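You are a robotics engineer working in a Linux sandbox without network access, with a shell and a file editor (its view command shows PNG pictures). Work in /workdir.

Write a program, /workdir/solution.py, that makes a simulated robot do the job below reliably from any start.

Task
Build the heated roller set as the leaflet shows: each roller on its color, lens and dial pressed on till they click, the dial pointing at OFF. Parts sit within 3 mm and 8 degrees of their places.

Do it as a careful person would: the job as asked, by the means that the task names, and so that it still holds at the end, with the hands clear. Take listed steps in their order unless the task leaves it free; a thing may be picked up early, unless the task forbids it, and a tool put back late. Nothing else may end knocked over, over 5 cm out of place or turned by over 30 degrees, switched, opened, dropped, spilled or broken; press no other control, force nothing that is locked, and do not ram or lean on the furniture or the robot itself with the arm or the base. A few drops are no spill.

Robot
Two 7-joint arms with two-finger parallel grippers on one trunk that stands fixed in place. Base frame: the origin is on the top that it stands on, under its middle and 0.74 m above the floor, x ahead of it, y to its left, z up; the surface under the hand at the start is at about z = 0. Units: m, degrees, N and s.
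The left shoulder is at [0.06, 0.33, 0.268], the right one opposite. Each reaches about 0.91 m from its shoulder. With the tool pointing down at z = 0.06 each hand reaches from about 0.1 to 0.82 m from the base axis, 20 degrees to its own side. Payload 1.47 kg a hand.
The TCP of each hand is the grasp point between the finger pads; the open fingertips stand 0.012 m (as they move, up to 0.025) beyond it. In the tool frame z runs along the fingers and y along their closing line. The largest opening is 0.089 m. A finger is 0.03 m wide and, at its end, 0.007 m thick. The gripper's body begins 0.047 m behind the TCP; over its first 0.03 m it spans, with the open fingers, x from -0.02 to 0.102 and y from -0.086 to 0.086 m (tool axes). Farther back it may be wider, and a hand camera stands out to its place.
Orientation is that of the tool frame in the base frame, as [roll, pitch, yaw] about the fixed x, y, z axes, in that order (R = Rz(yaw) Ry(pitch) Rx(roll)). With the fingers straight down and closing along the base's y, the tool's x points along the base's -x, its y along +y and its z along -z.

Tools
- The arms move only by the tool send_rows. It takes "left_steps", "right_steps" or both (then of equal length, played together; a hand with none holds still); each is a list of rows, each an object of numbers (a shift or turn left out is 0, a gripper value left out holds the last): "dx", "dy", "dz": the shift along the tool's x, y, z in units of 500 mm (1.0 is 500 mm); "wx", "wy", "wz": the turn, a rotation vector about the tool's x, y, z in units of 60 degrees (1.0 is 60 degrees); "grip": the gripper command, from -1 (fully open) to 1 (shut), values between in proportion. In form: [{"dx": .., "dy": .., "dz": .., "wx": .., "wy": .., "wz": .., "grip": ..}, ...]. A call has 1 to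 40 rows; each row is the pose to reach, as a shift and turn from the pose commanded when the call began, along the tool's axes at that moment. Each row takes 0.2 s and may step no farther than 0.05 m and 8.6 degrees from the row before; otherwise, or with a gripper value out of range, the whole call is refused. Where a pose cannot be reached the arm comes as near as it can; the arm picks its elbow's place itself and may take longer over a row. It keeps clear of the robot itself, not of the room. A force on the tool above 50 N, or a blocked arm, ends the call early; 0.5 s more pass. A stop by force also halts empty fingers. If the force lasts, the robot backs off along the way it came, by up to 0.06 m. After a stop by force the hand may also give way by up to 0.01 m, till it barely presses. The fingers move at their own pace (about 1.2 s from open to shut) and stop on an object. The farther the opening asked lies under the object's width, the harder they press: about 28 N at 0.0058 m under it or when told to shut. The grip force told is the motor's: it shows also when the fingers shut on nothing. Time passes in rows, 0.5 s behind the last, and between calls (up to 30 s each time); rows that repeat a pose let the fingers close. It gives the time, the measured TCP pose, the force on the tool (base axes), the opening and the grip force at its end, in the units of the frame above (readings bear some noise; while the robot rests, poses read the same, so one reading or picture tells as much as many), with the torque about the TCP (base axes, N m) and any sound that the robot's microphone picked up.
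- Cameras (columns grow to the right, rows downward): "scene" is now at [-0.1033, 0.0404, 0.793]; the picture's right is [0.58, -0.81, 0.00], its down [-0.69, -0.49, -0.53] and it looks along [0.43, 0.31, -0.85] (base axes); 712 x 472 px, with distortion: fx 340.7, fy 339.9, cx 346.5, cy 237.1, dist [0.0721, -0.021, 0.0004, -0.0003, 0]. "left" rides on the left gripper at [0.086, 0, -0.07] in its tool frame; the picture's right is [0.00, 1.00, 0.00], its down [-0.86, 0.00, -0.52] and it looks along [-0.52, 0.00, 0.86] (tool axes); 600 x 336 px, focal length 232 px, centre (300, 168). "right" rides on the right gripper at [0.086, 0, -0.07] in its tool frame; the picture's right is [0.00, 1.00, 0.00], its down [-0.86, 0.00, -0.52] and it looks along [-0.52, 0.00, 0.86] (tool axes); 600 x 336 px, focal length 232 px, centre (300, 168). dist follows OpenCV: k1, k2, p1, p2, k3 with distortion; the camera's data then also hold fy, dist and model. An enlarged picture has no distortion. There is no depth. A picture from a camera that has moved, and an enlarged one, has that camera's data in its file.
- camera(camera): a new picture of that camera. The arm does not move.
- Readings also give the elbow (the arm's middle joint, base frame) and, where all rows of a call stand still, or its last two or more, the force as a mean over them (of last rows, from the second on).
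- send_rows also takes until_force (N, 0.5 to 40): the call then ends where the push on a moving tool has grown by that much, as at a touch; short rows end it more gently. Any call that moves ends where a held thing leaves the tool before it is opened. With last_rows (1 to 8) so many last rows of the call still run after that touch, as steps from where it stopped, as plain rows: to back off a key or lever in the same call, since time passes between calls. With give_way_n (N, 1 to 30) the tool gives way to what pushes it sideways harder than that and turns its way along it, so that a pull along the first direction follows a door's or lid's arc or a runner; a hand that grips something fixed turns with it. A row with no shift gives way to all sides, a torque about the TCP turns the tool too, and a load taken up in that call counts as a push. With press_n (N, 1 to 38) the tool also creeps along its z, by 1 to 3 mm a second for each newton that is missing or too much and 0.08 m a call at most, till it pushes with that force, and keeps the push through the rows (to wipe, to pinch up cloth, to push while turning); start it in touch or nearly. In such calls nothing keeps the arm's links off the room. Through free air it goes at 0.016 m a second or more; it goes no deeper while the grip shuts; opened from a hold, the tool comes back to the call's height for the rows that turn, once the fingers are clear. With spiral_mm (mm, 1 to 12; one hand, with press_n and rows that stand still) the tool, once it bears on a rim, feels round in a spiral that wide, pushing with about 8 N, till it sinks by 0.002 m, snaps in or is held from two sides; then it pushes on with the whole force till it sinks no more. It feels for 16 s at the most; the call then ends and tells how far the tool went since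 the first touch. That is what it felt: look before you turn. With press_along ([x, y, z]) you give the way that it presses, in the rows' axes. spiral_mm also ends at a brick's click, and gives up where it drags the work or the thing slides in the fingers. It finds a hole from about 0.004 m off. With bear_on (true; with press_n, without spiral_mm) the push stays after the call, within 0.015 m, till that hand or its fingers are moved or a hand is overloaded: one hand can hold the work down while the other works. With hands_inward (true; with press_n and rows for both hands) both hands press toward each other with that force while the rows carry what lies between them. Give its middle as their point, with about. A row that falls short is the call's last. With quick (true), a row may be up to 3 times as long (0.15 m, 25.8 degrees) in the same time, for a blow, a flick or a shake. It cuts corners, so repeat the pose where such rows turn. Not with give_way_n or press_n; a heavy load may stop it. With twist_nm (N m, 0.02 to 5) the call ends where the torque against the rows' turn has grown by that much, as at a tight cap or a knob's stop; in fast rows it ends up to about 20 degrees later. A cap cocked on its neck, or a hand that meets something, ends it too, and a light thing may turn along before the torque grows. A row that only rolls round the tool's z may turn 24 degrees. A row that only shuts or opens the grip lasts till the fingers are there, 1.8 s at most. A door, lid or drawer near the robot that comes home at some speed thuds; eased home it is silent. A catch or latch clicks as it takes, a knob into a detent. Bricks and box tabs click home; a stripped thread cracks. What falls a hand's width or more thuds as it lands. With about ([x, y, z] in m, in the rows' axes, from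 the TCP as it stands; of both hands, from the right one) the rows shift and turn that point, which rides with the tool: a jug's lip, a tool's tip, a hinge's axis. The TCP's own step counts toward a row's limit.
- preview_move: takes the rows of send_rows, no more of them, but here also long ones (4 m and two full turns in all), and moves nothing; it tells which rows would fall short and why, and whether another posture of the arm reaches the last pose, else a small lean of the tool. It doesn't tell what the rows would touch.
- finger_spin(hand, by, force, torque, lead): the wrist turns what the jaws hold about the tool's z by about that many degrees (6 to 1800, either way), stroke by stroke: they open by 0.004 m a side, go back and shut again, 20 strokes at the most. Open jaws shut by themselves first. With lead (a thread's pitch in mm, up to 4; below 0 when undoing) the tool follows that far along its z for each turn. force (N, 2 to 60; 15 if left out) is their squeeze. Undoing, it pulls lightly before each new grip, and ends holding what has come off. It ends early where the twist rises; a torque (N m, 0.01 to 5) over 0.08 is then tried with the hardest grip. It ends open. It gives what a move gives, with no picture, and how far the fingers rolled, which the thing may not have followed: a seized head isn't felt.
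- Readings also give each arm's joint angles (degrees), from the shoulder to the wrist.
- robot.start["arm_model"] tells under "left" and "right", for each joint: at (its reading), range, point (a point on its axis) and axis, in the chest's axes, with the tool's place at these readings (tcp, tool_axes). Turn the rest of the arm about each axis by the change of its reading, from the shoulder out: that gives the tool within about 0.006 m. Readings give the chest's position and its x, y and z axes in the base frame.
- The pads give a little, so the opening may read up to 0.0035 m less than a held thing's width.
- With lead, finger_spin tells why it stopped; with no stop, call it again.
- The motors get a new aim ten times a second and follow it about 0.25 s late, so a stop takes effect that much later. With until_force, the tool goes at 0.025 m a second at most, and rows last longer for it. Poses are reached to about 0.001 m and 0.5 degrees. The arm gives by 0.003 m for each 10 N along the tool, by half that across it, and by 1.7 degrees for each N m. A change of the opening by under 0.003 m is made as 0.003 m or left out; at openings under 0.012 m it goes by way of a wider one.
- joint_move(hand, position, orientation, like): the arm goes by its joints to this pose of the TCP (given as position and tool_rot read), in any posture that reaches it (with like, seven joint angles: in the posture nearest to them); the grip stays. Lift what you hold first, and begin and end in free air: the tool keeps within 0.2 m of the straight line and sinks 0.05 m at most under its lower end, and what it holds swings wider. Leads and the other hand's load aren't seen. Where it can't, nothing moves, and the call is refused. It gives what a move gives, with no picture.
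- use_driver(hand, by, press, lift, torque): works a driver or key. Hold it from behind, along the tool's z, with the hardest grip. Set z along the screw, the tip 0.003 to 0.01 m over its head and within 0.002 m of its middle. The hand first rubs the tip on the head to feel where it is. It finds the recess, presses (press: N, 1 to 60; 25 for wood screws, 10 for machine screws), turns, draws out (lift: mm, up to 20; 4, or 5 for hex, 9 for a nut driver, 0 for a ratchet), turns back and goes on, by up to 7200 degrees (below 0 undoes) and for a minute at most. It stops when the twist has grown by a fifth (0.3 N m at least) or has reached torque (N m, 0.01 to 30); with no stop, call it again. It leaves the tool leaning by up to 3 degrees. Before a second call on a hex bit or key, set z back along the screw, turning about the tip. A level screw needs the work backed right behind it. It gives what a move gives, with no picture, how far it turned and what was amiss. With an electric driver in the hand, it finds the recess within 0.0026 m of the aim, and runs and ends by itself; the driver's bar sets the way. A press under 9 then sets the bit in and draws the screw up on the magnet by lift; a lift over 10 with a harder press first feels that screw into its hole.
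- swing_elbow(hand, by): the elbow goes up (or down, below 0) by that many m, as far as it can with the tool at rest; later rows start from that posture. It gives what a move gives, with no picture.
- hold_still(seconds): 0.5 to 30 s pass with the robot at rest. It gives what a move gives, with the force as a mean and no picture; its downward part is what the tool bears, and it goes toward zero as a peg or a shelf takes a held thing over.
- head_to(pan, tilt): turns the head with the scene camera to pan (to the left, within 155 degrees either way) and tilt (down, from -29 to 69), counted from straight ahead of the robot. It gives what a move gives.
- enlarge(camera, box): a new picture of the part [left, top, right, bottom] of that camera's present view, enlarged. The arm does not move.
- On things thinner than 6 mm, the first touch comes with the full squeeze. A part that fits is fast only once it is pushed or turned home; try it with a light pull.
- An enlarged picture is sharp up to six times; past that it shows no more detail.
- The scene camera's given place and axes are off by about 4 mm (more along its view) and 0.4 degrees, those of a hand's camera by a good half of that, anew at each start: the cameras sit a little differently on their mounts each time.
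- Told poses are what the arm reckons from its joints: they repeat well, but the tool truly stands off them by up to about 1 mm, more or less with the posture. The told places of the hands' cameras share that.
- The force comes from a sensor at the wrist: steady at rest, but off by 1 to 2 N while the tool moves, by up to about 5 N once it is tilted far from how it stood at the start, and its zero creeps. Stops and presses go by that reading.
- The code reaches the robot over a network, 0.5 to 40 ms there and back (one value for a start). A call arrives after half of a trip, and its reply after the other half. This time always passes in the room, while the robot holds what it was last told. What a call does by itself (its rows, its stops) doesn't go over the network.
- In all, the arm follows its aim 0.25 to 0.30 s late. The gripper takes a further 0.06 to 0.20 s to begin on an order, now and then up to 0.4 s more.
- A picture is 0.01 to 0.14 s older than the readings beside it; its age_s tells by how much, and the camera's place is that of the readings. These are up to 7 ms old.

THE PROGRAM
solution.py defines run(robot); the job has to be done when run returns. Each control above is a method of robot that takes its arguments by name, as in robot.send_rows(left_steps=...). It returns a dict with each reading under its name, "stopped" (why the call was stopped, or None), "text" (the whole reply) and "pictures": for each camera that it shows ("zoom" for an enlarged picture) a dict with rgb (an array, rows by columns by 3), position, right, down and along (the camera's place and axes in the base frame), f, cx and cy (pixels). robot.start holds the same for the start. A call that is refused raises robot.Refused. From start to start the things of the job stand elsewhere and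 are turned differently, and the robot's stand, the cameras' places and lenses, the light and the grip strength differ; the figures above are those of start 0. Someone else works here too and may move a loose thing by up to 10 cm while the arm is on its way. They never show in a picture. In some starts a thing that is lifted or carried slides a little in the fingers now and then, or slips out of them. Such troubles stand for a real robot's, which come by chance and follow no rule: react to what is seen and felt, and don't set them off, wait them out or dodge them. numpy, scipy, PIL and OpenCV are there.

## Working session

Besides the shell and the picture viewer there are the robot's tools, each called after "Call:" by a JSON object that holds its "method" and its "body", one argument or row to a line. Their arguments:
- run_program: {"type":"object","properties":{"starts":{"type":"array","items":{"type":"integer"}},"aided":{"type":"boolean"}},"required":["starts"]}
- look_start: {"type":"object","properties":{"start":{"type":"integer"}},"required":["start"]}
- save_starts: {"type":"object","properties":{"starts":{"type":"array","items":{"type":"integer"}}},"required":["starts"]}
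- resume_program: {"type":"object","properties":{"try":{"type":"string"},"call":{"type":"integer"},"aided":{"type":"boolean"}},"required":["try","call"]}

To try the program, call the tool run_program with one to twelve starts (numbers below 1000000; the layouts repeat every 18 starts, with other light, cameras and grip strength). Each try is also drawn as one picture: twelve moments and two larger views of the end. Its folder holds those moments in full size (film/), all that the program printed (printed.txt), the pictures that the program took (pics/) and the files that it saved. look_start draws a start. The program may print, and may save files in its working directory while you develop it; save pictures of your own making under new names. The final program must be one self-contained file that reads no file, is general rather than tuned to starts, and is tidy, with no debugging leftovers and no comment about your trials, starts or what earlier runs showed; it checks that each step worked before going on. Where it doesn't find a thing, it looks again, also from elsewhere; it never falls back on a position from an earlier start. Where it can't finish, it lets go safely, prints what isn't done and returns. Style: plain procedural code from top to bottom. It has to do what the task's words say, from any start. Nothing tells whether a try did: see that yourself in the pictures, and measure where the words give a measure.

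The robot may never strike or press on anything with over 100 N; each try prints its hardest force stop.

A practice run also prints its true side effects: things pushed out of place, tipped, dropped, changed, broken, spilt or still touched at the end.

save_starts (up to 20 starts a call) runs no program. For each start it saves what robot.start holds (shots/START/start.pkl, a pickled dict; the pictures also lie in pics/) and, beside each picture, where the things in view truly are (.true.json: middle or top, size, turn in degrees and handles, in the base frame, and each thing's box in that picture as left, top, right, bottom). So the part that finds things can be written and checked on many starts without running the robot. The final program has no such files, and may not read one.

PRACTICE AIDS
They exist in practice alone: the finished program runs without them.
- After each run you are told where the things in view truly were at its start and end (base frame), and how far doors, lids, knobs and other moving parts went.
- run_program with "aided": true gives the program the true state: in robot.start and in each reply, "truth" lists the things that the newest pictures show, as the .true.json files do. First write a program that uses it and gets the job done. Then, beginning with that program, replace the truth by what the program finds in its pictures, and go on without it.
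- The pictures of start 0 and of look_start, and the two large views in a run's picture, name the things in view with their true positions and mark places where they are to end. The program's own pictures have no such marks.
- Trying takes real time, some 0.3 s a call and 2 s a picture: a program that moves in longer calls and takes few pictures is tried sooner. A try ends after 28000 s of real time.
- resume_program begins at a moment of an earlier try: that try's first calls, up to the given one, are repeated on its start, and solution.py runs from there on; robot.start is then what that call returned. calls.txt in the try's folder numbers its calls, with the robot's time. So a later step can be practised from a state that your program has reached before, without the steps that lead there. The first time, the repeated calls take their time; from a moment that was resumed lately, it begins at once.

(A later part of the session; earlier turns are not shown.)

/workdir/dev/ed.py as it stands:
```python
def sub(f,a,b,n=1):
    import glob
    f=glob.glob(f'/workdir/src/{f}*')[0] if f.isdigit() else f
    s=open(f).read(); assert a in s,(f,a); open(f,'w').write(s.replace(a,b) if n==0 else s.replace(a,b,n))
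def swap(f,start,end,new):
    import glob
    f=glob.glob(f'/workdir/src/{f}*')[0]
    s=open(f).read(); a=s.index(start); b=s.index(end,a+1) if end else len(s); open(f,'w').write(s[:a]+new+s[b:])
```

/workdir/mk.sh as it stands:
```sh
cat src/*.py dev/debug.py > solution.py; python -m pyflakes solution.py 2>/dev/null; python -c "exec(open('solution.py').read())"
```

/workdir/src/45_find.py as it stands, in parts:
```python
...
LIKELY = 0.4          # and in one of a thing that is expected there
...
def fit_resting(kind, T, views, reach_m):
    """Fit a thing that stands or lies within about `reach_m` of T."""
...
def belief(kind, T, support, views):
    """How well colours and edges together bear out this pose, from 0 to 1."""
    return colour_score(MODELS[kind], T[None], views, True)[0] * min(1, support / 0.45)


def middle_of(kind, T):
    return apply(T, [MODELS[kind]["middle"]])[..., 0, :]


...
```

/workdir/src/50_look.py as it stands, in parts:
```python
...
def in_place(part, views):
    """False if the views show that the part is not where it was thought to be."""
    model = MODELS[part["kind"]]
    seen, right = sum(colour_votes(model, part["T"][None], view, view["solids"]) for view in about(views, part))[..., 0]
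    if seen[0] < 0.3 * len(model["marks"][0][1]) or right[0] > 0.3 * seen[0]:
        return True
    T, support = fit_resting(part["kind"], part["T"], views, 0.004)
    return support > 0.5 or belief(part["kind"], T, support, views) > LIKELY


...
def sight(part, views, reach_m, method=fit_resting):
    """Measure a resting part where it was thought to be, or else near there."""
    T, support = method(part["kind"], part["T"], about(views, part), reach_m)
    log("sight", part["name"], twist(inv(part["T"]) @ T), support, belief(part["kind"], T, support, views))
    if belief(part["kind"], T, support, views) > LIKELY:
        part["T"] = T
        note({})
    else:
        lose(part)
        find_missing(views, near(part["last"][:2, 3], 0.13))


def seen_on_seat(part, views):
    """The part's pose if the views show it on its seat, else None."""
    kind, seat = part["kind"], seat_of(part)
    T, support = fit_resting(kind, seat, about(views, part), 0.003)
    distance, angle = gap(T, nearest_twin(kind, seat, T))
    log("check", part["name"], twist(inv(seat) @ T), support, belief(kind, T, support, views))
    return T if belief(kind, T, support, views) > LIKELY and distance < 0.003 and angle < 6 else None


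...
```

```bash
cd /workdir && cut -c1-220 runs/035_start5/log.txt | head -70
```

```text
    [52] found dial 0.9308 [83.1  57.6  -0.66  0.01 -0.03 20.92]
    [52] plan dial right 0 238 [ 21.  14.  67. 127. -12.  63.  15.] [  2.49   4.32  29.6  148.44  85.7  -19.54]
    [64] sight dial [-0.15 -2.6  -0.35  0.03 -0.04  0.77] 0.8328 0.9211
    [66] sight dial [ 0.04 -0.16  0.26 -0.   -0.   -0.02] 0.7758 0.3873
    [66] found dial 0.2937 [ 55.71  20.74   0.03  -0.     0.   101.12]
things round the dial are not as they were
    [77] found dial 0.8895 [83.75 59.11  0.    0.   -0.   22.01]
    [82] found dial 0.9308 [83.45 57.26 -0.33  0.   -0.01 20.73]
    [82] plan dial right 0 233 [ 20.  14.  67. 127. -12.  63.  15.] [  2.49   4.32  29.6  148.44  85.7  -19.54]
    [93] sight dial [-0.22 -2.07 -0.54  0.03 -0.04  1.04] 0.8362 0.9211
    [94] sight dial [-0.25 -0.13  0.12 -0.    0.01 -0.06] 0.7742 0.3873
    [94] found dial 0.2194 [121.09   8.32   0.08   0.01  -0.   -43.75]
things round the dial are not as they were
    [105] found dial 0.8895 [83.87 58.94  0.01  0.   -0.   21.17]
    [110] found dial 0.9308 [83.21 57.4  -0.37 -0.   -0.01 20.73]
    [110] plan dial right 0 235 [ 21.  14.  67. 127. -12.  63.  15.] [  2.49   4.32  29.6  148.44  85.7  -19.54]
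    [120] sight dial [-0.16 -2.39 -0.49  0.04 -0.04  0.98] 0.8397 0.9211
    [122] sight dial [-0.32 -0.16 -0.05  0.   -0.    0.07] 0.7698 0.3873
    [122] found dial 0.2785 [ 19.61 -63.25  -0.     0.     0.    71.45]
things round the dial are not as they were
    [133] found dial 0.8895 [84.06 58.67 -0.    0.   -0.   20.05]
    [138] found dial 0.9308 [83.34 57.37 -0.36  0.   -0.02 21.18]
    [138] plan dial right 0 225 [ 39.   8.  47. 128.  -5.  62.   9.] [  2.49   4.32  29.6  148.44  85.7  -19.54]
    [148] sight dial [-0.12 -2.4  -0.52  0.04 -0.03  0.52] 0.8264 0.8745
    [150] sight dial [-0.17  0.03  0.19 -0.    0.01  0.06] 0.7714 0.4098
    [154] closed 0.0281 0.028 [-0.3, 0.4, 0.3]
    [160] held dial [ 0.   -0.01  0.09  0.18 -0.03  0.22] 0.8919
    [160] heater [ 0.86  2.38 -0.38  0.07 -0.08 -0.17] 0.7909
    [163] held dial [ 0.02  0.02 -0.01  0.1  -0.04 -0.06] 0.8595
    [163] heater [-0.53  0.19  0.16 -0.   -0.02  0.01] 0.7028
    [167] STOP stopped in row 8 (right hand): touch
    [169] lowered 0.0075 [-0.6, 0.1, 0.5] [-0.09, -0.06, 0.01]
    [171] press 9 {'give_way_n': 2} 0.0724 False [-1.7, -1.3, 8.2] [-0.12, 0.01, 0.02]
    [179] heater [ 0.52  0.28 -0.27 -0.07 -0.07 -0.07] 0.7558
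    [179] sight dial [ 0.64  0.3  -0.45 -0.09 -0.05 13.21] 0.9055 0.9308
the dial is not seen to point at OFF
    [192] fallen dial 0.9789 [309.51 198.29  51.68] [-0.01  0.    1.  ]
    [192] plan dial left 0 205 [ 28. -34.   0. 160.  -0.  54.  27.] [ -0.     0.    26.27 142.8  109.58   0.  ]
    [216] sight dial [-1.81 -1.21 -0.92 -0.04  0.08  0.11] 0.8512 0.9064
    [218] sight dial [ 0.35  0.13 -0.2  -0.04  0.05 -0.12] 0.8576 0.7603
    [222] closed 0.0276 0.028 [-0.1, 0.0, 0.0]
    [227] held dial [-0.14 -0.31  0.25 -0.32  0.38  0.91] 0.8359
    [227] heater [-2.12 -1.72 -0.1  -0.14  0.2   0.29] 0.8092
    [230] held dial [ 0.01 -0.05  0.01 -0.19  0.06  0.32] 0.8144
    [230] heater [ 0.19  0.47 -0.44 -0.05  0.1  -0.17] 0.7769
    [235] STOP stopped in row 4 (left hand): touch
    [237] lowered 0.0012 [0.0, 0.0, 0.1] [0.0, 0.02, -0.02]
    [244] heater [-0.66 -0.72  0.3  -0.11 -0.02  0.17] 0.8061
    [244] sight dial [-0.4  -0.35 -0.21 -0.01  0.01 -0.35] 0.8867 0.9133
    [254] STOP stopped in row 6 (left hand): touch
    [254] touched 0.0023
    [256] SOUND 'snap' ['heard: snap']
    [256] press 16 {'give_way_n': 2} 0.0825 True [-0.6, 1.3, 16.5] [0.1, 0.2, -0.01]
    [258] press 3 {'give_way_n': 2} 0.0825 True [-0.1, -1.1, 4.6] [0.0, 0.02, -0.01]
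    [262] heater [ 0.35  0.28 -0.36 -0.06 -0.02 -0.01] 0.7839
    [262] check dial [ 0.05 -0.54 -0.39  0.09 -0.01 -0.12] 0.8543 0.9211
installed True True False
before [ 0.04 -0.59 -0.51  0.13 -0.04 -0.06]
    [267] STOP stopped in row 1 (left hand): the torque grew by the amount asked
    [267] SOUND 'pop' ['heard: pop']
turn 2 [0.03, -0.01, -0.02] [0.0, -0.1, 0.2] stopped in row 1 (left hand): the torque grew by the amount asked; the commanded pose is now the measured one pop
turn 2 [0.0, -0.02, -0.01] [-0.1, 0.0, -0.1] None None
turn 2 [0.0, -0.03, 0.0] [-0.2, 0.0, -0.1] None None
turn 3 [0.02, 0.0, -0.01] [0.0, 0.0, -0.1] None None
turn 3 [-0.01, -0.02, -0.01] [-0.2, 0.1, -0.2] None None
    [272] SOUND 'snap' ['heard: snap']
    [277] heater [-0.14 -0.02  0.22 -0.04  0.   -0.  ] 0.8244
heater [-0.14 -0.02  0.22 -0.04  0.   -0.  ]
after [-0.06 -0.22 -0.56  0.01 -0.06  9.49]
    [277] cpu 59.0718 pictures 67
```

```bash
cd /workdir && grep -hE "\] (sight|check) " runs/029*/log.txt runs/03*/log.txt | awk '{b=$NF; s=$(NF-1); if (b<0.62) print}' | cut -c1-140
```

```text
    [101] sight large roller [-3.69 -3.52  0.03  0.   -0.   -0.04] 0.0932 0.0461
    [113] sight large roller [ 0.25  0.01  0.01  0.01 -0.03  0.31] 0.6471 0.4794
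    [127] sight large roller [-0.07 -0.54  0.01  0.01 -0.03  0.  ] 0.6555 0.4794
    [170] sight large roller [-0.31 -0.12  0.08  0.02 -0.01 -0.23] 0.6975 0.4808
    [181] sight large roller [ 0.32  0.36 -0.02  0.02 -0.01 -0.04] 0.6864 0.4808
    [198] sight large roller [ 0.22  0.09 -0.01  0.02 -0.   -0.1 ] 0.6949 0.4808
    [215] sight large roller [ 0.14 -0.09  0.    0.02 -0.01 -0.18] 0.6807 0.4808
    [226] sight large roller [ 0.13  0.18 -0.    0.02 -0.   -0.02] 0.7143 0.4808
    [89] sight large roller [ 0.2   0.08  0.02 -0.01 -0.01  0.14] 0.7273 0.4794
    [157] sight large roller [-0.15  0.02 -0.13  0.01 -0.02  0.03] 0.7107 0.4805
    [189] sight large roller [-0.14 -0.27 -0.11  0.01  0.01  0.11] 0.686 0.4805
    [220] sight medium roller [ 0.2  -0.01 -0.09 -0.   -0.01  0.01] 0.6916 0.4794
    [319] sight small roller [ 0.1  -0.22 -0.07 -0.01 -0.01  0.26] 0.6989 0.4808
    [351] sight small roller [ 0.67 -0.31 -0.02  0.01 -0.01 -0.03] 0.6559 0.4794
    [384] sight small roller [-0.49 -0.36 -0.02 -0.02  0.01 -0.03] 0.7053 0.4794
    [114] sight large roller [-5.07 -0.6   0.02  0.   -0.01  0.16] 0.1596 0.2521
    [122] sight large roller [ 0.11  0.14 -0.07 -0.01  0.   -0.16] 0.5868 0.4808
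    [187] sight large roller [ 0.14  0.11 -0.06 -0.01  0.01  0.1 ] 0.6917 0.4794
    [117] sight large roller [-0.37 -0.07 -0.09 -0.01  0.01 -0.01] 0.7377 0.4808
    [148] sight large roller [-0.11  0.03  0.08 -0.01 -0.01  0.04] 0.7131 0.4808
    [181] sight large roller [ 0.14 -0.22 -0.11 -0.02  0.   -0.01] 0.7131 0.4808
    [212] sight medium roller [ 0.3   0.03 -0.04 -0.02 -0.   -0.15] 0.75 0.4794
    [246] sight medium roller [ 0.02 -0.34 -0.06 -0.01  0.01  0.05] 0.6574 0.4808
    [279] sight small roller [ 0.01 -0.12 -0.09  0.01  0.    0.09] 0.6979 0.4808
    [311] sight small roller [ 0.2  -0.5   0.01 -0.01 -0.   -0.06] 0.7053 0.4798
    [341] sight small roller [-0.11 -0.24 -0.04 -0.01  0.   -0.04] 0.6562 0.4808
    [377] sight small roller [ 0.15 -0.21 -0.02 -0.01  0.01 -0.03] 0.7447 0.4808
    [62] sight deck [ 3.33 -3.44 -1.38 -0.62 -0.25 -2.37] 0.1367 0.0698
    [142] sight large roller [-0.09 -0.38  0.01 -0.02  0.    0.16] 0.6891 0.4794
    [173] sight large roller [ 0.3  -0.25  0.1  -0.03 -0.02  0.05] 0.6807 0.4794
    [205] sight large roller [-0.06 -0.28  0.   -0.01 -0.02 -0.3 ] 0.6303 0.4794
    [236] sight medium roller [ 0.2  -0.28 -0.1   0.01  0.01 -0.2 ] 0.6321 0.4794
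    [269] sight medium roller [-0.06  0.   -0.07 -0.   -0.   -0.13] 0.6604 0.4808
    [304] sight small roller [-0.16  0.    0.01 -0.01  0.01 -0.03] 0.6304 0.4808
    [337] sight small roller [ 0.02  0.    0.02 -0.01  0.01 -0.09] 0.6989 0.4798
    [370] sight small roller [ 0.48 -0.17  0.02  0.01 -0.01  0.09] 0.5806 0.4808
    [402] sight small roller [ 0.14 -0.25  0.01  0.    0.01  0.06] 0.7097 0.4808
    [90] sight large roller [ 0.02 -0.14 -0.24  0.   -0.01 -0.22] 0.6975 0.4794
    [123] sight large roller [-0.29  0.01 -0.11  0.01  0.01 -0.09] 0.7333 0.4805
    [156] sight large roller [-0.13 -0.11 -0.06 -0.    0.02 -0.18] 0.6833 0.4794
    [188] sight large roller [-0.47  0.06 -0.09  0.   -0.01  0.25] 0.6667 0.4805
    [222] sight medium roller [-0.03  0.33 -0.09  0.01  0.    0.11] 0.6698 0.4794
    [255] sight medium roller [ 0.07  0.22 -0.03 -0.    0.   -0.04] 0.6604 0.4808
    [291] sight small roller [ 0.36  0.04 -0.01  0.01 -0.   -0.12] 0.6522 0.4798
    [326] sight small roller [-0.03 -0.42  0.01 -0.02 -0.02 -0.14] 0.6413 0.4794
    [356] sight small roller [-0.02  0.33 -0.03 -0.02  0.01  0.14] 0.7204 0.4808
    [387] sight small roller [-0.76  0.27 -0.06 -0.01  0.01  0.19] 0.7097 0.4808
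    [428] sight dial [-0.01  0.01 -0.3   0.08 -0.05  0.06] 0.8605 0.5093
    [96] sight large roller [-0.21  0.17  0.05 -0.02 -0.02 -0.01] 0.725 0.4808
    [131] sight large roller [-0.27  0.25 -0.02 -0.02 -0.01  0.23] 0.6555 0.4794
    [164] sight large roller [ 0.07  0.01 -0.05 -0.03  0.01 -0.04] 0.7167 0.4808
    [229] sight medium roller [ 0.07  0.12 -0.01 -0.02 -0.   -0.12] 0.7664 0.4794
    [264] sight medium roller [-0.73  0.26 -0.1  -0.    0.02  0.09] 0.729 0.4808
    [301] sight small roller [-0.13  0.05 -0.01 -0.   -0.01  0.08] 0.6383 0.4798
    [335] sight small roller [ 0.17 -0.18  0.04 -0.02  0.   -0.11] 0.7097 0.4798
    [367] sight small roller [-0.5   0.05 -0.05 -0.    0.    0.09] 0.6383 0.4808
    [400] sight small roller [-0.17  0.13 -0.09  0.01 -0.03  0.21] 0.8041 0.4808
    [443] sight dial [-0.01 -0.16  0.31 -0.01  0.01 -0.04] 0.7143 0.5343
    [158] sight large roller [-0.11 -0.22 -0.27  0.03  0.01 -0.34] 0.6694 0.4808
    [190] sight large roller [ 0.31 -0.68 -0.27  0.03  0.02  0.21] 0.7295 0.4794
    [224] sight medium roller [-0.38 -0.81 -0.2   0.01  0.01 -0.07] 0.6759 0.4808
    [259] sight medium roller [ 0.33 -0.69 -0.2  -0.    0.01 -0.25] 0.6729 0.4808
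    [291] sight small roller [ 0.37  0.04 -0.04 -0.01  0.02  0.08] 0.6842 0.4798
    [323] sight small roller [ 0.19 -0.53 -0.09  0.    0.01 -0.15] 0.7158 0.4798
    [357] sight small roller [ 0.01 -1.07 -0.03 -0.    0.01 -0.15] 0.5957 0.4798
    [392] sight small roller [-0.32  0.02 -0.2   0.03 -0.02  0.27] 0.6915 0.4798
    [116] sight large roller [ 0.02  0.18 -0.03 -0.01 -0.01  0.13] 0.6694 0.4808
    [151] sight large roller [-0.3  -0.53 -0.   -0.01 -0.02  0.11] 0.6129 0.4794
    [184] sight large roller [-0.3  -0.16 -0.06 -0.02 -0.    0.13] 0.696 0.4794
    [216] sight large roller [-0.22  0.44 -0.17 -0.01  0.   -0.18] 0.7016 0.4794
    [251] sight medium roller [-0.17 -0.04 -0.01 -0.02 -0.01  0.29] 0.7182 0.4808
    [286] sight medium roller [-0.43 -0.04 -0.08 -0.01 -0.02 -0.2 ] 0.6789 0.4794
    [318] sight small roller [-0.4  -0.62 -0.06 -0.02 -0.01  0.05] 0.7188 0.4717
    [350] sight small roller [-0.04  0.1  -0.02 -0.01  0.01 -0.01] 0.7083 0.4798
    [382] sight small roller [-0.23 -0.3  -0.04 -0.02  0.   -0.16] 0.7708 0.4798
    [418] sight small roller [-0.1   0.1  -0.05 -0.01  0.02 -0.03] 0.6875 0.4798
    [157] sight large roller [-0.34 -0.56 -0.04  0.    0.03 -0.34] 0.736 0.4794
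    [221] sight medium roller [ 0.12  0.19 -0.04  0.01 -0.02  0.18] 0.6757 0.4798
    [285] sight small roller [-0.09 -0.09 -0.05 -0.01  0.01  0.07] 0.7245 0.4802
    [318] sight small roller [ 0.03  0.08 -0.02 -0.   -0.02  0.23] 0.6531 0.4808
    [388] sight small roller [ 0.46 -0.16 -0.02  0.    0.02 -0.17] 0.75 0.4798
    [424] sight dial [ 0.08  0.03  0.27 -0.01 -0.    0.07] 0.7209 0.5608
    [106] sight large roller [-0.18 -0.33 -0.08  0.    0.02 -0.09] 0.6639 0.4808
    [237] sight medium roller [ 0.06 -0.1  -0.11  0.01  0.    0.46] 0.713 0.4808
    [308] sight small roller [-0.15  0.07 -0.1   0.01 -0.    0.03] 0.7053 0.4808
    [339] sight small roller [ 0.02  0.28 -0.09  0.01  0.01 -0.04] 0.7368 0.4808
    [171] sight large roller [-0.44  0.26 -0.05 -0.02 -0.   -0.03] 0.6504 0.4805
    [203] sight large roller [ 0.36  0.49 -0.04 -0.03  0.   -0.1 ] 0.6667 0.4808
    [238] sight medium roller [ 0.12  0.18 -0.14  0.01 -0.02  0.27] 0.6909 0.4794
    [258] sight medium roller [ 0.39  0.11 -0.07 -0.    0.    0.09] 0.6667 0.4794
    [368] sight small roller [-0.18  0.28 -0.01  0.   -0.01 -0.17] 0.6042 0.4798
    [400] sight small roller [ 0.1   0.31 -0.02 -0.01 -0.02  0.07] 0.6632 0.4798
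    [432] sight small roller [-0.06  0.2  -0.06 -0.01  0.    0.07] 0.7083 0.4808
    [208] sight large roller [-2.03  7.08 -1.88  6.78  2.36  1.54] 0.186 0.2076
    [229] sight large roller [-0.05  0.61  0.07 -0.01 -0.    0.26] 0.6053 0.4658
    [260] sight large roller [ 7.9   1.81 -0.01 -0.   -0.   -0.04] 0.0538 0.0258
    [426] sight large roller [ 0.28  5.53  4.06  7.17 -4.68  5.87] 0.2794 0.4484
    [428] sight large roller [ 2.13  1.78 -1.17  5.02 -3.28  4.11] 0.2302 0.3071
    [475] sight large roller [ 0.67  0.85  0.01  0.   -0.   -0.02] 0.2857 0.4294
    [157] sight large roller [-4.3  -0.91  0.53 -0.07 -0.04 -0.49] 0.2667 0.179
    [208] sight large roller [-2.43 -5.26 -0.05  0.09 -0.05  0.26] 0.1636 0.0821
    [295] sight large roller [ 2.51  3.24 -0.29 -0.   -0.01 -0.15] 0.3538 0.5046
    [297] sight large roller [-1.56 -2.77  0.28 -0.   -0.01 -0.06] 0.3023 0.5846
    [1094] sight dial [-0.59 -0.24 -0.42 -0.02  0.   -0.04] 0.734 0.4975
    [66] check deck [ 0.77  1.79 -0.62 -0.1  -0.06 -0.13] 0.2698 0.0677
    [71] check deck [ 0.77  2.12 -0.76  0.36 -0.39 -0.12] 0.287 0.0681
    [859] check small roller [ 0.07 -3.23  0.   -0.   -0.   -0.02] 0.2963 0.27
    [863] check small roller [ 3.85 -2.31  0.    0.01  0.01  0.  ] 0.2421 0.1958
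    [1287] sight dial [ 0.27  0.22 -0.18  0.08  0.02  0.18] 0.8775 0.4996
    [1317] sight dial [ 0.    0.38 -0.09 -0.03 -0.01  0.09] 0.7517 0.4377
    [126] sight dial [-0.06  0.01 -0.15 -0.    0.02  0.2 ] 0.8206 0.4842
    [66] sight dial [ 0.04 -0.16  0.26 -0.   -0.   -0.02] 0.7758 0.3873
    [94] sight dial [-0.25 -0.13  0.12 -0.    0.01 -0.06] 0.7742 0.3873
    [122] sight dial [-0.32 -0.16 -0.05  0.   -0.    0.07] 0.7698 0.3873
    [150] sight dial [-0.17  0.03  0.19 -0.    0.01  0.06] 0.7714 0.4098
```

```bash
cd /workdir && cat > /tmp/e.py <<'E'
exec(open('dev/ed.py').read())
sub('45','''def middle_of(kind, T):''','''def confirmed(kind, T, support, views):
    """True if the views show a thing that is expected at this pose; clear edges will do where shade spoils its colours."""
    return support > 0.55 or belief(kind, T, support, views) > LIKELY


def middle_of(kind, T):''')
sub('50','''    T, support = fit_resting(part["kind"], part["T"], views, 0.004)
    return support > 0.5 or belief(part["kind"], T, support, views) > LIKELY''','''    return confirmed(part["kind"], *fit_resting(part["kind"], part["T"], views, 0.004), views)''')
sub('50','''    if belief(part["kind"], T, support, views) > LIKELY:
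        part["T"] = T''','''    if confirmed(part["kind"], T, support, views):
        part["T"] = T''')
sub('50','''return T if belief(kind, T, support, views) > LIKELY and''','''return T if confirmed(kind, T, support, views) and''')
E
python /tmp/e.py && sh mk.sh
```

```text
(no output)
```

Call:
{"method": "run_program", "body": {
  "starts": [4,8,9,12,15,17]
}}

```text
start 4: the program ran to its end; ended at 631 s after 527 calls; force stops 0; side effects: none; picture: runs/036_start4/film.png
truly, at the start (base frame, m): roller heater middle [0.354, 0.27, 0.05], turned -91.0 degrees; large roller middle [0.411, -0.01, 0.031], turned -115.0 degrees; large roller middle [0.505, -0.002, 0.031], turned -16.0 degrees; medium roller middle [0.309, -0.016, 0.031], turned -90.0 degrees; small roller middle [0.479, 0.127, 0.031], turned 116.0 degrees; small roller middle [0.256, 0.113, 0.031], turned 27.0 degrees; small roller middle [0.381, 0.109, 0.031], turned -90.0 degrees; small roller middle [0.205, 0.196, 0.031], turned -119.0 degrees; medium roller middle [0.309, 0.109, 0.031], turned -90.0 degrees; large roller middle [0.511, 0.067, 0.031], turned 174.0 degrees; large roller middle [0.451, 0.07, 0.031], turned -82.0 degrees; roller cover middle [0.391, 0.524, 0.05], turned -82.0 degrees; heat dial middle [0.104, 0.142, 0.009], turned -77.0 degrees; lamp lens middle [0.131, -0.032, 0.007], turned 72.0 degrees; face plate middle [0.405, -0.127, 0.011], turned -90.0 degrees; air baffle middle [0.27, -0.115, 0.013], turned -90.0 degrees
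truly, at the end (base frame, m): roller heater middle [0.354, 0.269, 0.05], turned -91.0 degrees; roller deck middle [0.379, 0.268, 0.061], turned -91.0 degrees; large roller middle [0.349, 0.189, 0.083], turned -71.0 degrees; large roller middle [0.409, 0.308, 0.083], turned -32.0 degrees; medium roller middle [0.351, 0.27, 0.083], turned -47.0 degrees; small roller middle [0.406, 0.188, 0.083], turned 174.0 degrees; small roller middle [0.352, 0.31, 0.083], turned 101.0 degrees; small roller middle [0.407, 0.228, 0.083], turned -61.0 degrees; small roller middle [0.353, 0.349, 0.083], turned -136.0 degrees; medium roller middle [0.407, 0.268, 0.083], turned -92.0 degrees; large roller middle [0.409, 0.348, 0.083], turned -127.0 degrees; large roller middle [0.35, 0.229, 0.083], turned -68.0 degrees; pin tub middle [0.297, 0.346, 0.05], turned 93.0 degrees; roller cover middle [0.379, 0.268, 0.092], turned -91.0 degrees; heat dial middle [0.294, 0.201, 0.051], turned -92.0 degrees; lamp lens middle [0.295, 0.27, 0.045], turned -122.0 degrees
    [273] REFUSED joint_move [  -2.28  -13.65   29.26  131.59   16.44   58.62 -111.67] [-56.3  14.9  91.9 123.  -21.8  63.1 -62. ] it found no way there; nothing moved
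The roller set is built.
    [631] cpu 49.8429 pictures 122
real 1106

start 8: the program ran to its end; ended at 639 s after 540 calls; force stops 0; side effects: none; picture: runs/036_start8/film.png
truly, at the start (base frame, m): roller heater middle [0.296, 0.135, 0.05], turned -87.0 degrees; roller deck middle [0.22, 0.383, 0.02], turned -90.0 degrees; large roller middle [0.306, -0.18, 0.031], turned -95.0 degrees; large roller middle [0.5, -0.159, 0.031], turned -105.0 degrees; medium roller middle [0.187, -0.092, 0.031], turned 123.0 degrees; small roller middle [0.427, 0.112, 0.031], turned -136.0 degrees; small roller middle [0.277, -0.107, 0.031], turned 128.0 degrees; small roller middle [0.331, -0.041, 0.031], turned -90.0 degrees; small roller middle [0.219, -0.039, 0.031], turned 67.0 degrees; medium roller middle [0.118, 0.097, 0.031], turned -21.0 degrees; large roller middle [0.431, -0.103, 0.031], turned 150.0 degrees; large roller middle [0.363, -0.107, 0.031], turned -101.0 degrees; pin tub middle [0.063, 0.182, 0.018], turned 14.0 degrees; roller cover middle [0.367, 0.383, 0.05], turned -90.0 degrees; heat dial middle [0.127, -0.104, 0.009], turned 156.0 degrees; lamp lens middle [0.242, -0.205, 0.007], turned -100.0 degrees
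truly, at the end (base frame, m): roller heater middle [0.296, 0.135, 0.05], turned -87.0 degrees; roller deck middle [0.322, 0.137, 0.061], turned -87.0 degrees; large roller middle [0.346, 0.217, 0.083], turned -47.0 degrees; large roller middle [0.348, 0.178, 0.083], turned -12.0 degrees; medium roller middle [0.294, 0.134, 0.083], turned -114.0 degrees; small roller middle [0.289, 0.214, 0.083], turned -73.0 degrees; small roller middle [0.292, 0.174, 0.083], turned 166.0 degrees; small roller middle [0.353, 0.058, 0.083], turned -58.0 degrees; small roller middle [0.352, 0.097, 0.083], turned 114.0 degrees; medium roller middle [0.35, 0.137, 0.083], turned -33.0 degrees; large roller middle [0.297, 0.054, 0.083], turned -177.0 degrees; large roller middle [0.295, 0.095, 0.083], turned -68.0 degrees; pin tub middle [0.234, 0.208, 0.05], turned -28.0 degrees; roller cover middle [0.321, 0.137, 0.092], turned -87.0 degrees; heat dial middle [0.241, 0.062, 0.051], turned -87.0 degrees; lamp lens middle [0.238, 0.132, 0.045], turned 106.0 degrees
    [395] moved heater [296.54 134.48  -0.51]
things round the small roller are not as they were
    [416] REFUSED joint_move [-23.87 -12.37  16.54 119.19   4.7   49.31  74.71] [-68.7  11.1 101.  132.5 -14.   50.5  71.6] it found no way there; nothing moved
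The roller set is built.
    [639] cpu 56.0758 pictures 124
real 1172

start 9: the program ran to its end; ended at 737 s after 593 calls; force stops 0; side effects: none; picture: runs/036_start9/film.png
truly, at the start (base frame, m): roller heater middle [0.265, 0.275, 0.05], turned -90.0 degrees; large roller middle [0.376, -0.029, 0.031], turned 154.0 degrees; large roller middle [0.387, 0.051, 0.031], turned -6.0 degrees; medium roller middle [0.321, -0.01, 0.031], turned -92.0 degrees; small roller middle [0.35, 0.126, 0.031], turned -21.0 degrees; small roller middle [0.196, 0.028, 0.031], turned -167.0 degrees; small roller middle [0.281, 0.109, 0.031], turned -90.0 degrees; small roller middle [0.073, 0.199, 0.031], turned 169.0 degrees; medium roller middle [0.209, 0.129, 0.031], turned -2.0 degrees; large roller middle [0.481, 0.035, 0.031], turned -163.0 degrees; large roller middle [0.307, 0.047, 0.031], turned -92.0 degrees; pin tub middle [0.412, 0.107, 0.018], turned 96.0 degrees; roller cover middle [0.309, 0.526, 0.05], turned -83.0 degrees; heat dial middle [0.058, 0.061, 0.009], turned -175.0 degrees; lamp lens middle [0.121, 0.098, 0.007], turned -33.0 degrees; face plate middle [0.305, -0.127, 0.011], turned -90.0 degrees
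truly, at the end (base frame, m): roller heater middle [0.265, 0.274, 0.05], turned -90.0 degrees; roller deck middle [0.291, 0.274, 0.061], turned -90.0 degrees; large roller middle [0.318, 0.354, 0.083], turned -176.0 degrees; large roller middle [0.318, 0.314, 0.083], turned 144.0 degrees; medium roller middle [0.263, 0.274, 0.083], turned -31.0 degrees; small roller middle [0.318, 0.234, 0.083], turned -45.0 degrees; small roller middle [0.263, 0.314, 0.083], turned -122.0 degrees; small roller middle [0.318, 0.194, 0.083], turned -60.0 degrees; small roller middle [0.262, 0.354, 0.083], turned -146.0 degrees; medium roller middle [0.317, 0.274, 0.083], turned -2.0 degrees; large roller middle [0.262, 0.234, 0.083], turned -163.0 degrees; large roller middle [0.262, 0.194, 0.083], turned -121.0 degrees; pin tub middle [0.206, 0.349, 0.05], turned 111.0 degrees; roller cover middle [0.291, 0.274, 0.092], turned -90.0 degrees; heat dial middle [0.206, 0.204, 0.051], turned -89.0 degrees; lamp lens middle [0.206, 0.274, 0.045], turned -5.0 degrees
The roller set is built.
    [737] cpu 58.9314 pictures 142
real 1254

start 12: the program ran to its end; ended at 731 s after 625 calls; force stops 0; side effects: none; picture: runs/036_start12/film.png
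truly, at the start (base frame, m): roller heater middle [0.314, 0.283, 0.05], turned -92.0 degrees; roller deck middle [0.008, 0.507, 0.013], turned -132.0 degrees; large roller middle [0.244, -0.019, 0.031], turned -92.0 degrees; large roller middle [0.484, 0.055, 0.031], turned -84.0 degrees; medium roller middle [0.053, 0.089, 0.031], turned -28.0 degrees; small roller middle [0.397, 0.09, 0.031], turned -161.0 degrees; small roller middle [0.196, 0.058, 0.031], turned 64.0 degrees; small roller middle [0.281, 0.109, 0.031], turned -90.0 degrees; small roller middle [0.137, 0.109, 0.031], turned -90.0 degrees; medium roller middle [0.209, 0.109, 0.031], turned -90.0 degrees; large roller middle [0.415, -0.007, 0.031], turned -131.0 degrees; large roller middle [0.323, 0.041, 0.031], turned -71.0 degrees; pin tub middle [0.036, 0.222, 0.018], turned 1.0 degrees; roller cover middle [0.317, 0.532, 0.05], turned -90.0 degrees; heat dial middle [0.077, 0.015, 0.009], turned -119.0 degrees; lamp lens middle [0.079, -0.067, 0.007], turned 64.0 degrees
truly, at the end (base frame, m): roller heater middle [0.313, 0.284, 0.05], turned -92.0 degrees; roller deck middle [0.338, 0.283, 0.061], turned 88.0 degrees; large roller middle [0.37, 0.362, 0.083], turned -79.0 degrees; large roller middle [0.31, 0.243, 0.083], turned -71.0 degrees; medium roller middle [0.31, 0.284, 0.083], turned 103.0 degrees; small roller middle [0.365, 0.242, 0.083], turned -118.0 degrees; small roller middle [0.312, 0.323, 0.083], turned 92.0 degrees; small roller middle [0.364, 0.202, 0.083], turned -62.0 degrees; small roller middle [0.314, 0.363, 0.083], turned -62.0 degrees; medium roller middle [0.367, 0.282, 0.083], turned -32.0 degrees; large roller middle [0.368, 0.322, 0.083], turned -118.0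 degrees; large roller middle [0.308, 0.203, 0.083], turned -30.0 degrees; pin tub middle [0.257, 0.361, 0.05], turned 180.0 degrees; roller cover middle [0.338, 0.282, 0.092], turned -92.0 degrees; heat dial middle [0.252, 0.216, 0.051], turned -92.0 degrees; lamp lens middle [0.254, 0.286, 0.045], turned -156.0 degrees
the medium roller stopped 4 mm over its seat
neither hand can get at the dial
things round the dial are not as they were
The roller set is built.
    [731] cpu 67.1206 pictures 155
real 1324

start 15: the program ran to its end; ended at 702 s after 576 calls; force stops 0; side effects: none; picture: runs/036_start15/film.png
truly, at the start (base frame, m): roller heater middle [0.365, 0.274, 0.05], turned -90.0 degrees; roller deck middle [0.119, 0.484, 0.017], turned -25.0 degrees; large roller middle [0.381, -0.016, 0.031], turned -90.0 degrees; large roller middle [0.48, -0.022, 0.031], turned -172.0 degrees; medium roller middle [0.309, -0.016, 0.031], turned -90.0 degrees; small roller middle [0.461, 0.093, 0.031], turned 30.0 degrees; small roller middle [0.239, 0.035, 0.031], turned 59.0 degrees; small roller middle [0.242, 0.218, 0.031], turned -99.0 degrees; small roller middle [0.163, 0.201, 0.031], turned 87.0 degrees; medium roller middle [0.231, 0.087, 0.031], turned 153.0 degrees; large roller middle [0.5, 0.044, 0.031], turned -10.0 degrees; large roller middle [0.331, 0.074, 0.031], turned -89.0 degrees; pin tub middle [0.136, 0.149, 0.018], turned -48.0 degrees; roller cover middle [0.452, 0.53, 0.05], turned -93.0 degrees; heat dial middle [0.154, 0.09, 0.009], turned -127.0 degrees; lamp lens middle [0.148, -0.008, 0.007], turned 45.0 degrees
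truly, at the end (base frame, m): roller heater middle [0.364, 0.281, 0.05], turned -90.0 degrees; roller deck middle [0.389, 0.281, 0.061], turned 90.0 degrees; large roller middle [0.417, 0.321, 0.083], turned -14.0 degrees; large roller middle [0.362, 0.201, 0.083], turned -156.0 degrees; medium roller middle [0.417, 0.281, 0.083], turned 16.0 degrees; small roller middle [0.417, 0.241, 0.083], turned 121.0 degrees; small roller middle [0.36, 0.361, 0.083], turned 75.0 degrees; small roller middle [0.417, 0.201, 0.083], turned -144.0 degrees; small roller middle [0.361, 0.321, 0.083], turned 58.0 degrees; medium roller middle [0.361, 0.28, 0.083], turned -161.0 degrees; large roller middle [0.416, 0.361, 0.083], turned 20.0 degrees; large roller middle [0.361, 0.241, 0.083], turned -43.0 degrees; pin tub middle [0.305, 0.356, 0.05], turned 162.0 degrees; roller cover middle [0.389, 0.28, 0.092], turned -90.0 degrees; heat dial middle [0.305, 0.211, 0.051], turned -89.0 degrees; lamp lens middle [0.305, 0.281, 0.045], turned -104.0 degrees
    [97] REFUSED joint_move [ 40.79 -10.59   4.15 130.83 -29.22  53.68 -70.86] [  76.    11.9  -95.1   70.3   23.6   77.4 -119.5] it found no way there; nothing moved
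the deck stopped 30 mm over its seat
The roller set is built.
    [702] cpu 54.0176 pictures 131
real 1316

start 17: the program ran to its end; ended at 657 s after 560 calls; force stops 0; side effects: none; picture: runs/036_start17/film.png
truly, at the start (base frame, m): roller heater middle [0.365, 0.274, 0.05], turned -90.0 degrees; roller deck middle [0.192, 0.497, 0.018], turned -19.0 degrees; large roller middle [0.353, -0.02, 0.031], turned -83.0 degrees; large roller middle [0.552, 0.09, 0.031], turned -107.0 degrees; medium roller middle [0.287, -0.045, 0.031], turned 130.0 degrees; small roller middle [0.362, 0.105, 0.031], turned -15.0 degrees; small roller middle [0.309, 0.046, 0.031], turned -90.0 degrees; small roller middle [0.478, 0.112, 0.031], turned 169.0 degrees; small roller middle [0.212, 0.104, 0.031], turned -82.0 degrees; medium roller middle [0.309, 0.109, 0.031], turned -90.0 degrees; large roller middle [0.494, 0.056, 0.031], turned -87.0 degrees; large roller middle [0.404, 0.051, 0.031], turned -78.0 degrees; pin tub middle [0.208, 0.233, 0.018], turned 122.0 degrees; roller cover middle [0.421, 0.531, 0.05], turned -87.0 degrees; heat dial middle [0.06, 0.151, 0.009], turned 35.0 degrees; lamp lens middle [0.082, 0.038, 0.007], turned 56.0 degrees
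truly, at the end (base frame, m): roller heater middle [0.365, 0.274, 0.05], turned -90.0 degrees; roller deck middle [0.39, 0.274, 0.061], turned -90.0 degrees; large roller middle [0.362, 0.194, 0.083], turned 7.0 degrees; large roller middle [0.418, 0.314, 0.083], turned -106.0 degrees; medium roller middle [0.418, 0.275, 0.083], turned -80.0 degrees; small roller middle [0.418, 0.234, 0.083], turned 0.0 degrees; small roller middle [0.361, 0.315, 0.083], turned -30.0 degrees; small roller middle [0.418, 0.195, 0.083], turned 168.0 degrees; small roller middle [0.361, 0.354, 0.083], turned -37.0 degrees; medium roller middle [0.362, 0.274, 0.083], turned -60.0 degrees; large roller middle [0.362, 0.234, 0.083], turned -101.0 degrees; large roller middle [0.417, 0.354, 0.083], turned -48.0 degrees; pin tub middle [0.306, 0.349, 0.05], turned -118.0 degrees; roller cover middle [0.391, 0.273, 0.092], turned -90.0 degrees; heat dial middle [0.306, 0.204, 0.051], turned -90.0 degrees; lamp lens middle [0.306, 0.274, 0.045], turned 26.0 degrees
The roller set is built.
    [657] cpu 52.1387 pictures 132
real 1190
```

```bash
cd /workdir; sed -n 1,45p runs/036_start15/log.txt | cut -c1-200; echo ......; grep -n -B8 -A12 "stopped 4 mm" runs/036_start12/log.txt | cut -c1-200; grep -n -B6 -A22 "neither hand" runs/036_start12/log.txt | cut -c1-200; echo ......; grep -n -B4 -A8 "moved heater" runs/036_start8/log.txt | cut -c1-200
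```

```text
    [24] plan deck left 400 745 [   9.   86. -123.  165.   56.  119.   -3.] [-24.23   0.    37.22   0.   155.     0.  ]
    [57] sight deck [-4.78  1.79  2.46  0.31  1.67 -0.25] 0.9343 0.9479
    [58] sight deck [-0.04 -0.34  0.14  0.02 -0.07 -0.02] 0.9316 0.9458
    [63] closed 0.0061 0.006 [-0.3, -0.4, 0.5]
    [66] held deck [-0.39  0.05  0.35  0.04  0.02  0.21] 0.9404
    [66] set down deck [283.47 519.62   4.3    0.06  -0.06 120.19]
    [72] held deck [ 0.01  0.02 -0.14  0.04  0.03  0.04] 0.9189
    [77] STOP stopped in row 10 (left hand): touch
    [82] plan deck left 0 317 [  69.   58. -114.  155.   55.   71. -147.] [-20.     0.    32.67 180.     0.     0.  ]
    [85] sight deck [-0.91  0.38  4.9   0.27  0.31 -0.04] 0.9002 0.9452
    [87] sight deck [-0.06 -0.33  0.53  0.06  0.07 -0.09] 0.8952 0.9347
    [91] closed 0.0061 0.006 [-0.1, 0.3, 0.1]
    [97] REFUSED joint_move [ 40.79 -10.59   4.15 130.83 -29.22  53.68 -70.86] [  76.    11.9  -95.1   70.3   23.6   77.4 -119.5] it found no way there; nothing moved
    [104] held deck [ 0.2  -0.03  0.11  0.02  0.05 -0.01] 0.9374
    [104] heater [ 0.49  1.17  0.15 -0.   -0.02 -0.02] 0.8299
    [106] held deck [-0.    0.   -0.03 -0.04  0.    0.01] 0.9541
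    [108] held deck [ 0.01  0.01  0.   -0.02 -0.01  0.  ] 0.9415
    [114] STOP stopped in row 5 (left hand): touch
    [115] lowered 0.0302 [0.1, -0.2, -1.3] [0.02, 0.02, 0.0]
the deck stopped 30 mm over its seat
    [121] held deck [ 0.01  0.    0.04  0.06  0.02 -0.01] 0.9374
    [121] heater [-0.55  0.46  0.2   0.03 -0.02  0.1 ] 0.7932
    [124] held deck [-0.   -0.   -0.03 -0.03  0.    0.01] 0.9541
    [126] held deck [-0.    0.   -0.01 -0.01 -0.01  0.  ] 0.9436
    [130] STOP stopped in row 9 (left hand): touch
    [132] lowered 0.0468 [-0.2, -0.6, -0.6] [0.03, 0.02, 0.0]
    [152] press 10 {'spiral_mm': 5} 0.0803 False [-5.0, -1.9, 7.9] [0.02, -0.01, 0.03]
    [156] heater [-4.7  -1.75  0.05  0.05 -0.03  0.28] 0.8154
    [156] check deck [-0.74  0.65  0.13  0.02 -0.05 -0.02] 0.9117 0.9286
    [156] plan large roller left 0 54 [  31.   15.    1.  111.   -0.   54. -117.] [  0.     0.    61.34 180.     0.     0.  ]
    [160] sight large roller [ 1.4  -1.93  0.07 -0.01  0.01  0.26] 0.5806 0.915
    [162] sight large roller [-0.04 -0.05  0.25 -0.02  0.01  0.1 ] 0.6446 0.915
    [166] closed 0.0343 0.035 [0.1, 0.1, 0.1]
    [172] held large roller [ 0.85  0.01  0.97 -0.03 -0.08  0.01] 0.705
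    [172] heater [-0.29  0.75  0.    0.01  0.01 -0.04] 0.82
    [175] held large roller [ 0.46  0.05  0.46  0.05  0.16 -0.01] 0.7758
    [175] heater [ 0.33 -0.4   0.01 -0.03  0.01 -0.04] 0.8886
    [184] STOP stopped in row 8 (left hand): touch
    [185] lowered 0.0002 [0.0, -0.3, 0.1] [0.04, 0.01, 0.01]
    [189] heater [-0.34  0.08 -0.09  0.03 -0.02 -0.03] 0.8389
    [189] check large roller [ 0.01  0.03 -0.06  0.01  0.02  0.16] 0.617 0.9141
    [189] plan large roller left 0 98 [  -6.    9.   54.  124.  -10.   51. -111.] [  0.     0.    61.34 180.     0.     0.  ]
    [194] sight large roller [ 0.66 -0.61  0.01  0.01  0.01  0.21] 0.6129 0.9098
    [196] sight large roller [ 0.14 -0.24  0.05 -0.01  0.01 -0.07] 0.6833 0.9172
    [200] closed 0.0337 0.035 [0.0, -0.1, -0.3]
......
79-    [258] closed 0.028 0.029 [0.0, -0.3, 0.2]
80-    [265] held medium roller [ 0.13  0.24 -0.57  0.1  -0.71  0.01] 0.6393
81-    [265] heater [ 0.08 -0.14 -0.04 -0.03  0.01 -0.05] 0.7616
82-    [267] held medium roller [ 0.07 -0.05  0.48 -0.04  0.54 -0.01] 0.7774
83-    [267] heater [ 0.   -0.03 -0.33 -0.01  0.   -0.01] 0.7358
84-    [274] STOP stopped in row 3 (left hand): touch
85-    [276] lowered 0.0044 [-0.2, -0.1, 0.3] [0.01, -0.02, 0.01]
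86-    [278] press 9 {'give_way_n': 2} 0.1178 False [0.4, 1.2, 9.2] [0.0, -0.04, 0.01]
87:the medium roller stopped 4 mm over its seat
88-    [282] held medium roller [-0.08  0.06 -4.    0.03  0.02  0.  ] 0.6218
89-    [282] heater [-0.24 -0.51  0.04 -0.03  0.    0.04] 0.7636
90-    [284] held medium roller [-0.33 -0.21 -0.03 -0.2   0.25 -0.02] 0.7431
91-    [284] heater [-0.07 -0.44  0.03 -0.05  0.01 -0.06] 0.75
92-    [292] STOP stopped in row 7 (left hand): touch
93-    [294] lowered 0.0005 [-0.1, -0.1, 0.1] [-0.01, -0.01, 0.01]
94-    [297] heater [ 0.01  0.48  0.11 -0.02  0.   -0.02] 0.6875
95-    [297] check medium roller [-1.19 -0.64  0.04 -0.01 -0.    0.01] 0.6 0.9047
96-    [297] plan small roller left 0 140 [ -41.  -18.   74.  135.   23.   53. -117.] [  0.     0.    61.94 180.     0.     0.  ]
97-    [302] sight small roller [ 0.46  0.25 -0.01 -0.   -0.01  0.06] 0.6216 0.9141
98-    [303] sight small roller [-0.44 -0.12 -0.13  0.01  0.02  0.35] 0.6774 0.9177
99-    [307] closed 0.0228 0.023 [0.1, -0.1, 0.0]
141-    [422] lowered -0.0004 [-0.1, -0.2, -0.2] [0.01, 0.01, 0.01]
142-    [426] heater [-0.29 -0.26  0.01 -0.01  0.01  0.06] 0.8516
143-    [426] check small roller [ 0.26  0.71 -0.01 -0.01  0.    0.01] 0.5075 0.9115
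144-    [429] found dial 0.4295 [ 84.41  22.68   0.    -0.     0.   -61.05]
145-    [429] found dial 0.478 [134.7  -16.99  -0.01  -0.01  -0.01  90.8 ]
146-    [435] found dial 0.8095 [  79.38   14.45   -0.01    0.      0.   -113.13]
147:neither hand can get at the dial
148-    [439] found dial 0.2951 [ 166.6  -120.4     0.01    0.     -0.    132.81]
149-    [442] found dial 0.8196 [  79.18   14.88   -0.01    0.      0.01 -113.04]
150-    [442] plan dial left 400 614 [-32.  29.  96. 143.  -3.  56.  63.] [ -1.01   3.79  31.09  93.91 122.39 -25.16]
151-    [450] sight dial [ 0.12 -2.52 -0.54  0.02  0.01 -5.92] 0.716 0.8807
152-    [451] sight dial [-0.32  0.11 -0.04  0.02 -0.01  0.08] 0.803 0.5249
153-    [456] closed 0.0276 0.028 [0.1, -0.1, 2.0]
154-    [458] held dial [ 0.07  0.    0.17  0.1   0.08 -0.26] 0.7887
155-    [458] set down dial [ 434.84   19.4     4.08    0.02   -0.02 -105.07]
156-    [464] held dial [-0.02  0.03 -0.02  0.11 -0.02  0.18] 0.8031
157-    [469] STOP stopped in row 16 (left hand): touch
158-    [481] found dial 0.9308 [ 434.8    19.2    -0.2     0.     -0.02 -104.01]
159-    [481] plan dial left 0 240 [ 48.  12.  -8. 122.   2.  46.  39.] [ -0.    -0.    26.27 109.58 142.8    0.  ]
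160-    [489] sight dial [-0.28 -0.38 -0.44  0.09  0.03 -0.45] 0.8401 0.9487
161-    [490] sight dial [ 2.84  0.13 -0.01 -0.   -0.01 -2.93] 0.0364 0.0262
162-    [490] found dial 0.8542 [ 405.13  -28.4     0.2    -0.01   -0.   -111.59]
163-    [490] unfit 0.0561 7.5784
164-things round the dial are not as they were
165-    [497] found dial 0.9308 [ 403.66  -29.15   -0.22   -0.01   -0.01 -104.07]
166-    [497] plan dial left 0 293 [ 55.  13.  -9. 120.   3.  47.  45.] [ -0.    -0.    26.27 109.58 142.8    0.  ]
167-    [502] sight dial [-0.07 -0.12 -0.43  0.08  0.03 -0.66] 0.9041 0.9487
168-    [504] sight dial [ 0.07 -0.27  0.06  0.05  0.02 -0.12] 0.8742 0.8846
169-    [508] closed 0.0276 0.028 [0.0, 0.0, 0.1]
......
120-    [389] heater [-0.07 -0.25  0.01 -0.   -0.01  0.06] 0.7879
121-    [389] check small roller [ 0.77  0.49  0.02  0.    0.   -0.01] 0.6667 0.915
122-    [389] plan small roller left 0 182 [-67.  15. 100. 133. -19.  52.  75.] [  0.     0.    61.94 180.     0.     0.  ]
123-    [395] sight small roller [-0.04 -1.29  0.   -0.    0.    0.01] 0.6757 0.915
124:    [395] moved heater [296.54 134.48  -0.51]
125-    [395] found heater [ 152.29  -34.85   -0.06   -0.02    0.01 -133.09] 0.1526
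126-things round the small roller are not as they were
127-    [401] found heater [296.76 134.22   0.05  -0.01   0.01 -86.98] 0.9129
128-    [401] plan small roller left 0 195 [-67.  15. 100. 132. -18.  52.  75.] [  0.     0.    61.94 180.     0.     0.  ]
129-    [408] sight small roller [ 0.16  0.17  0.01  0.    0.01 -0.05] 0.6933 0.915
130-    [410] sight small roller [-0.1   0.03  0.01  0.   -0.01  0.16] 0.7158 0.6384
131-    [413] closed 0.0224 0.023 [-0.2, -0.5, -0.2]
132-    [416] REFUSED joint_move [-23.87 -12.37  16.54 119.19   4.7   49.31  74.71] [-68.7  11.1 101.  132.5 -14.   50.5  71.6] it found no way there; nothing moved
```

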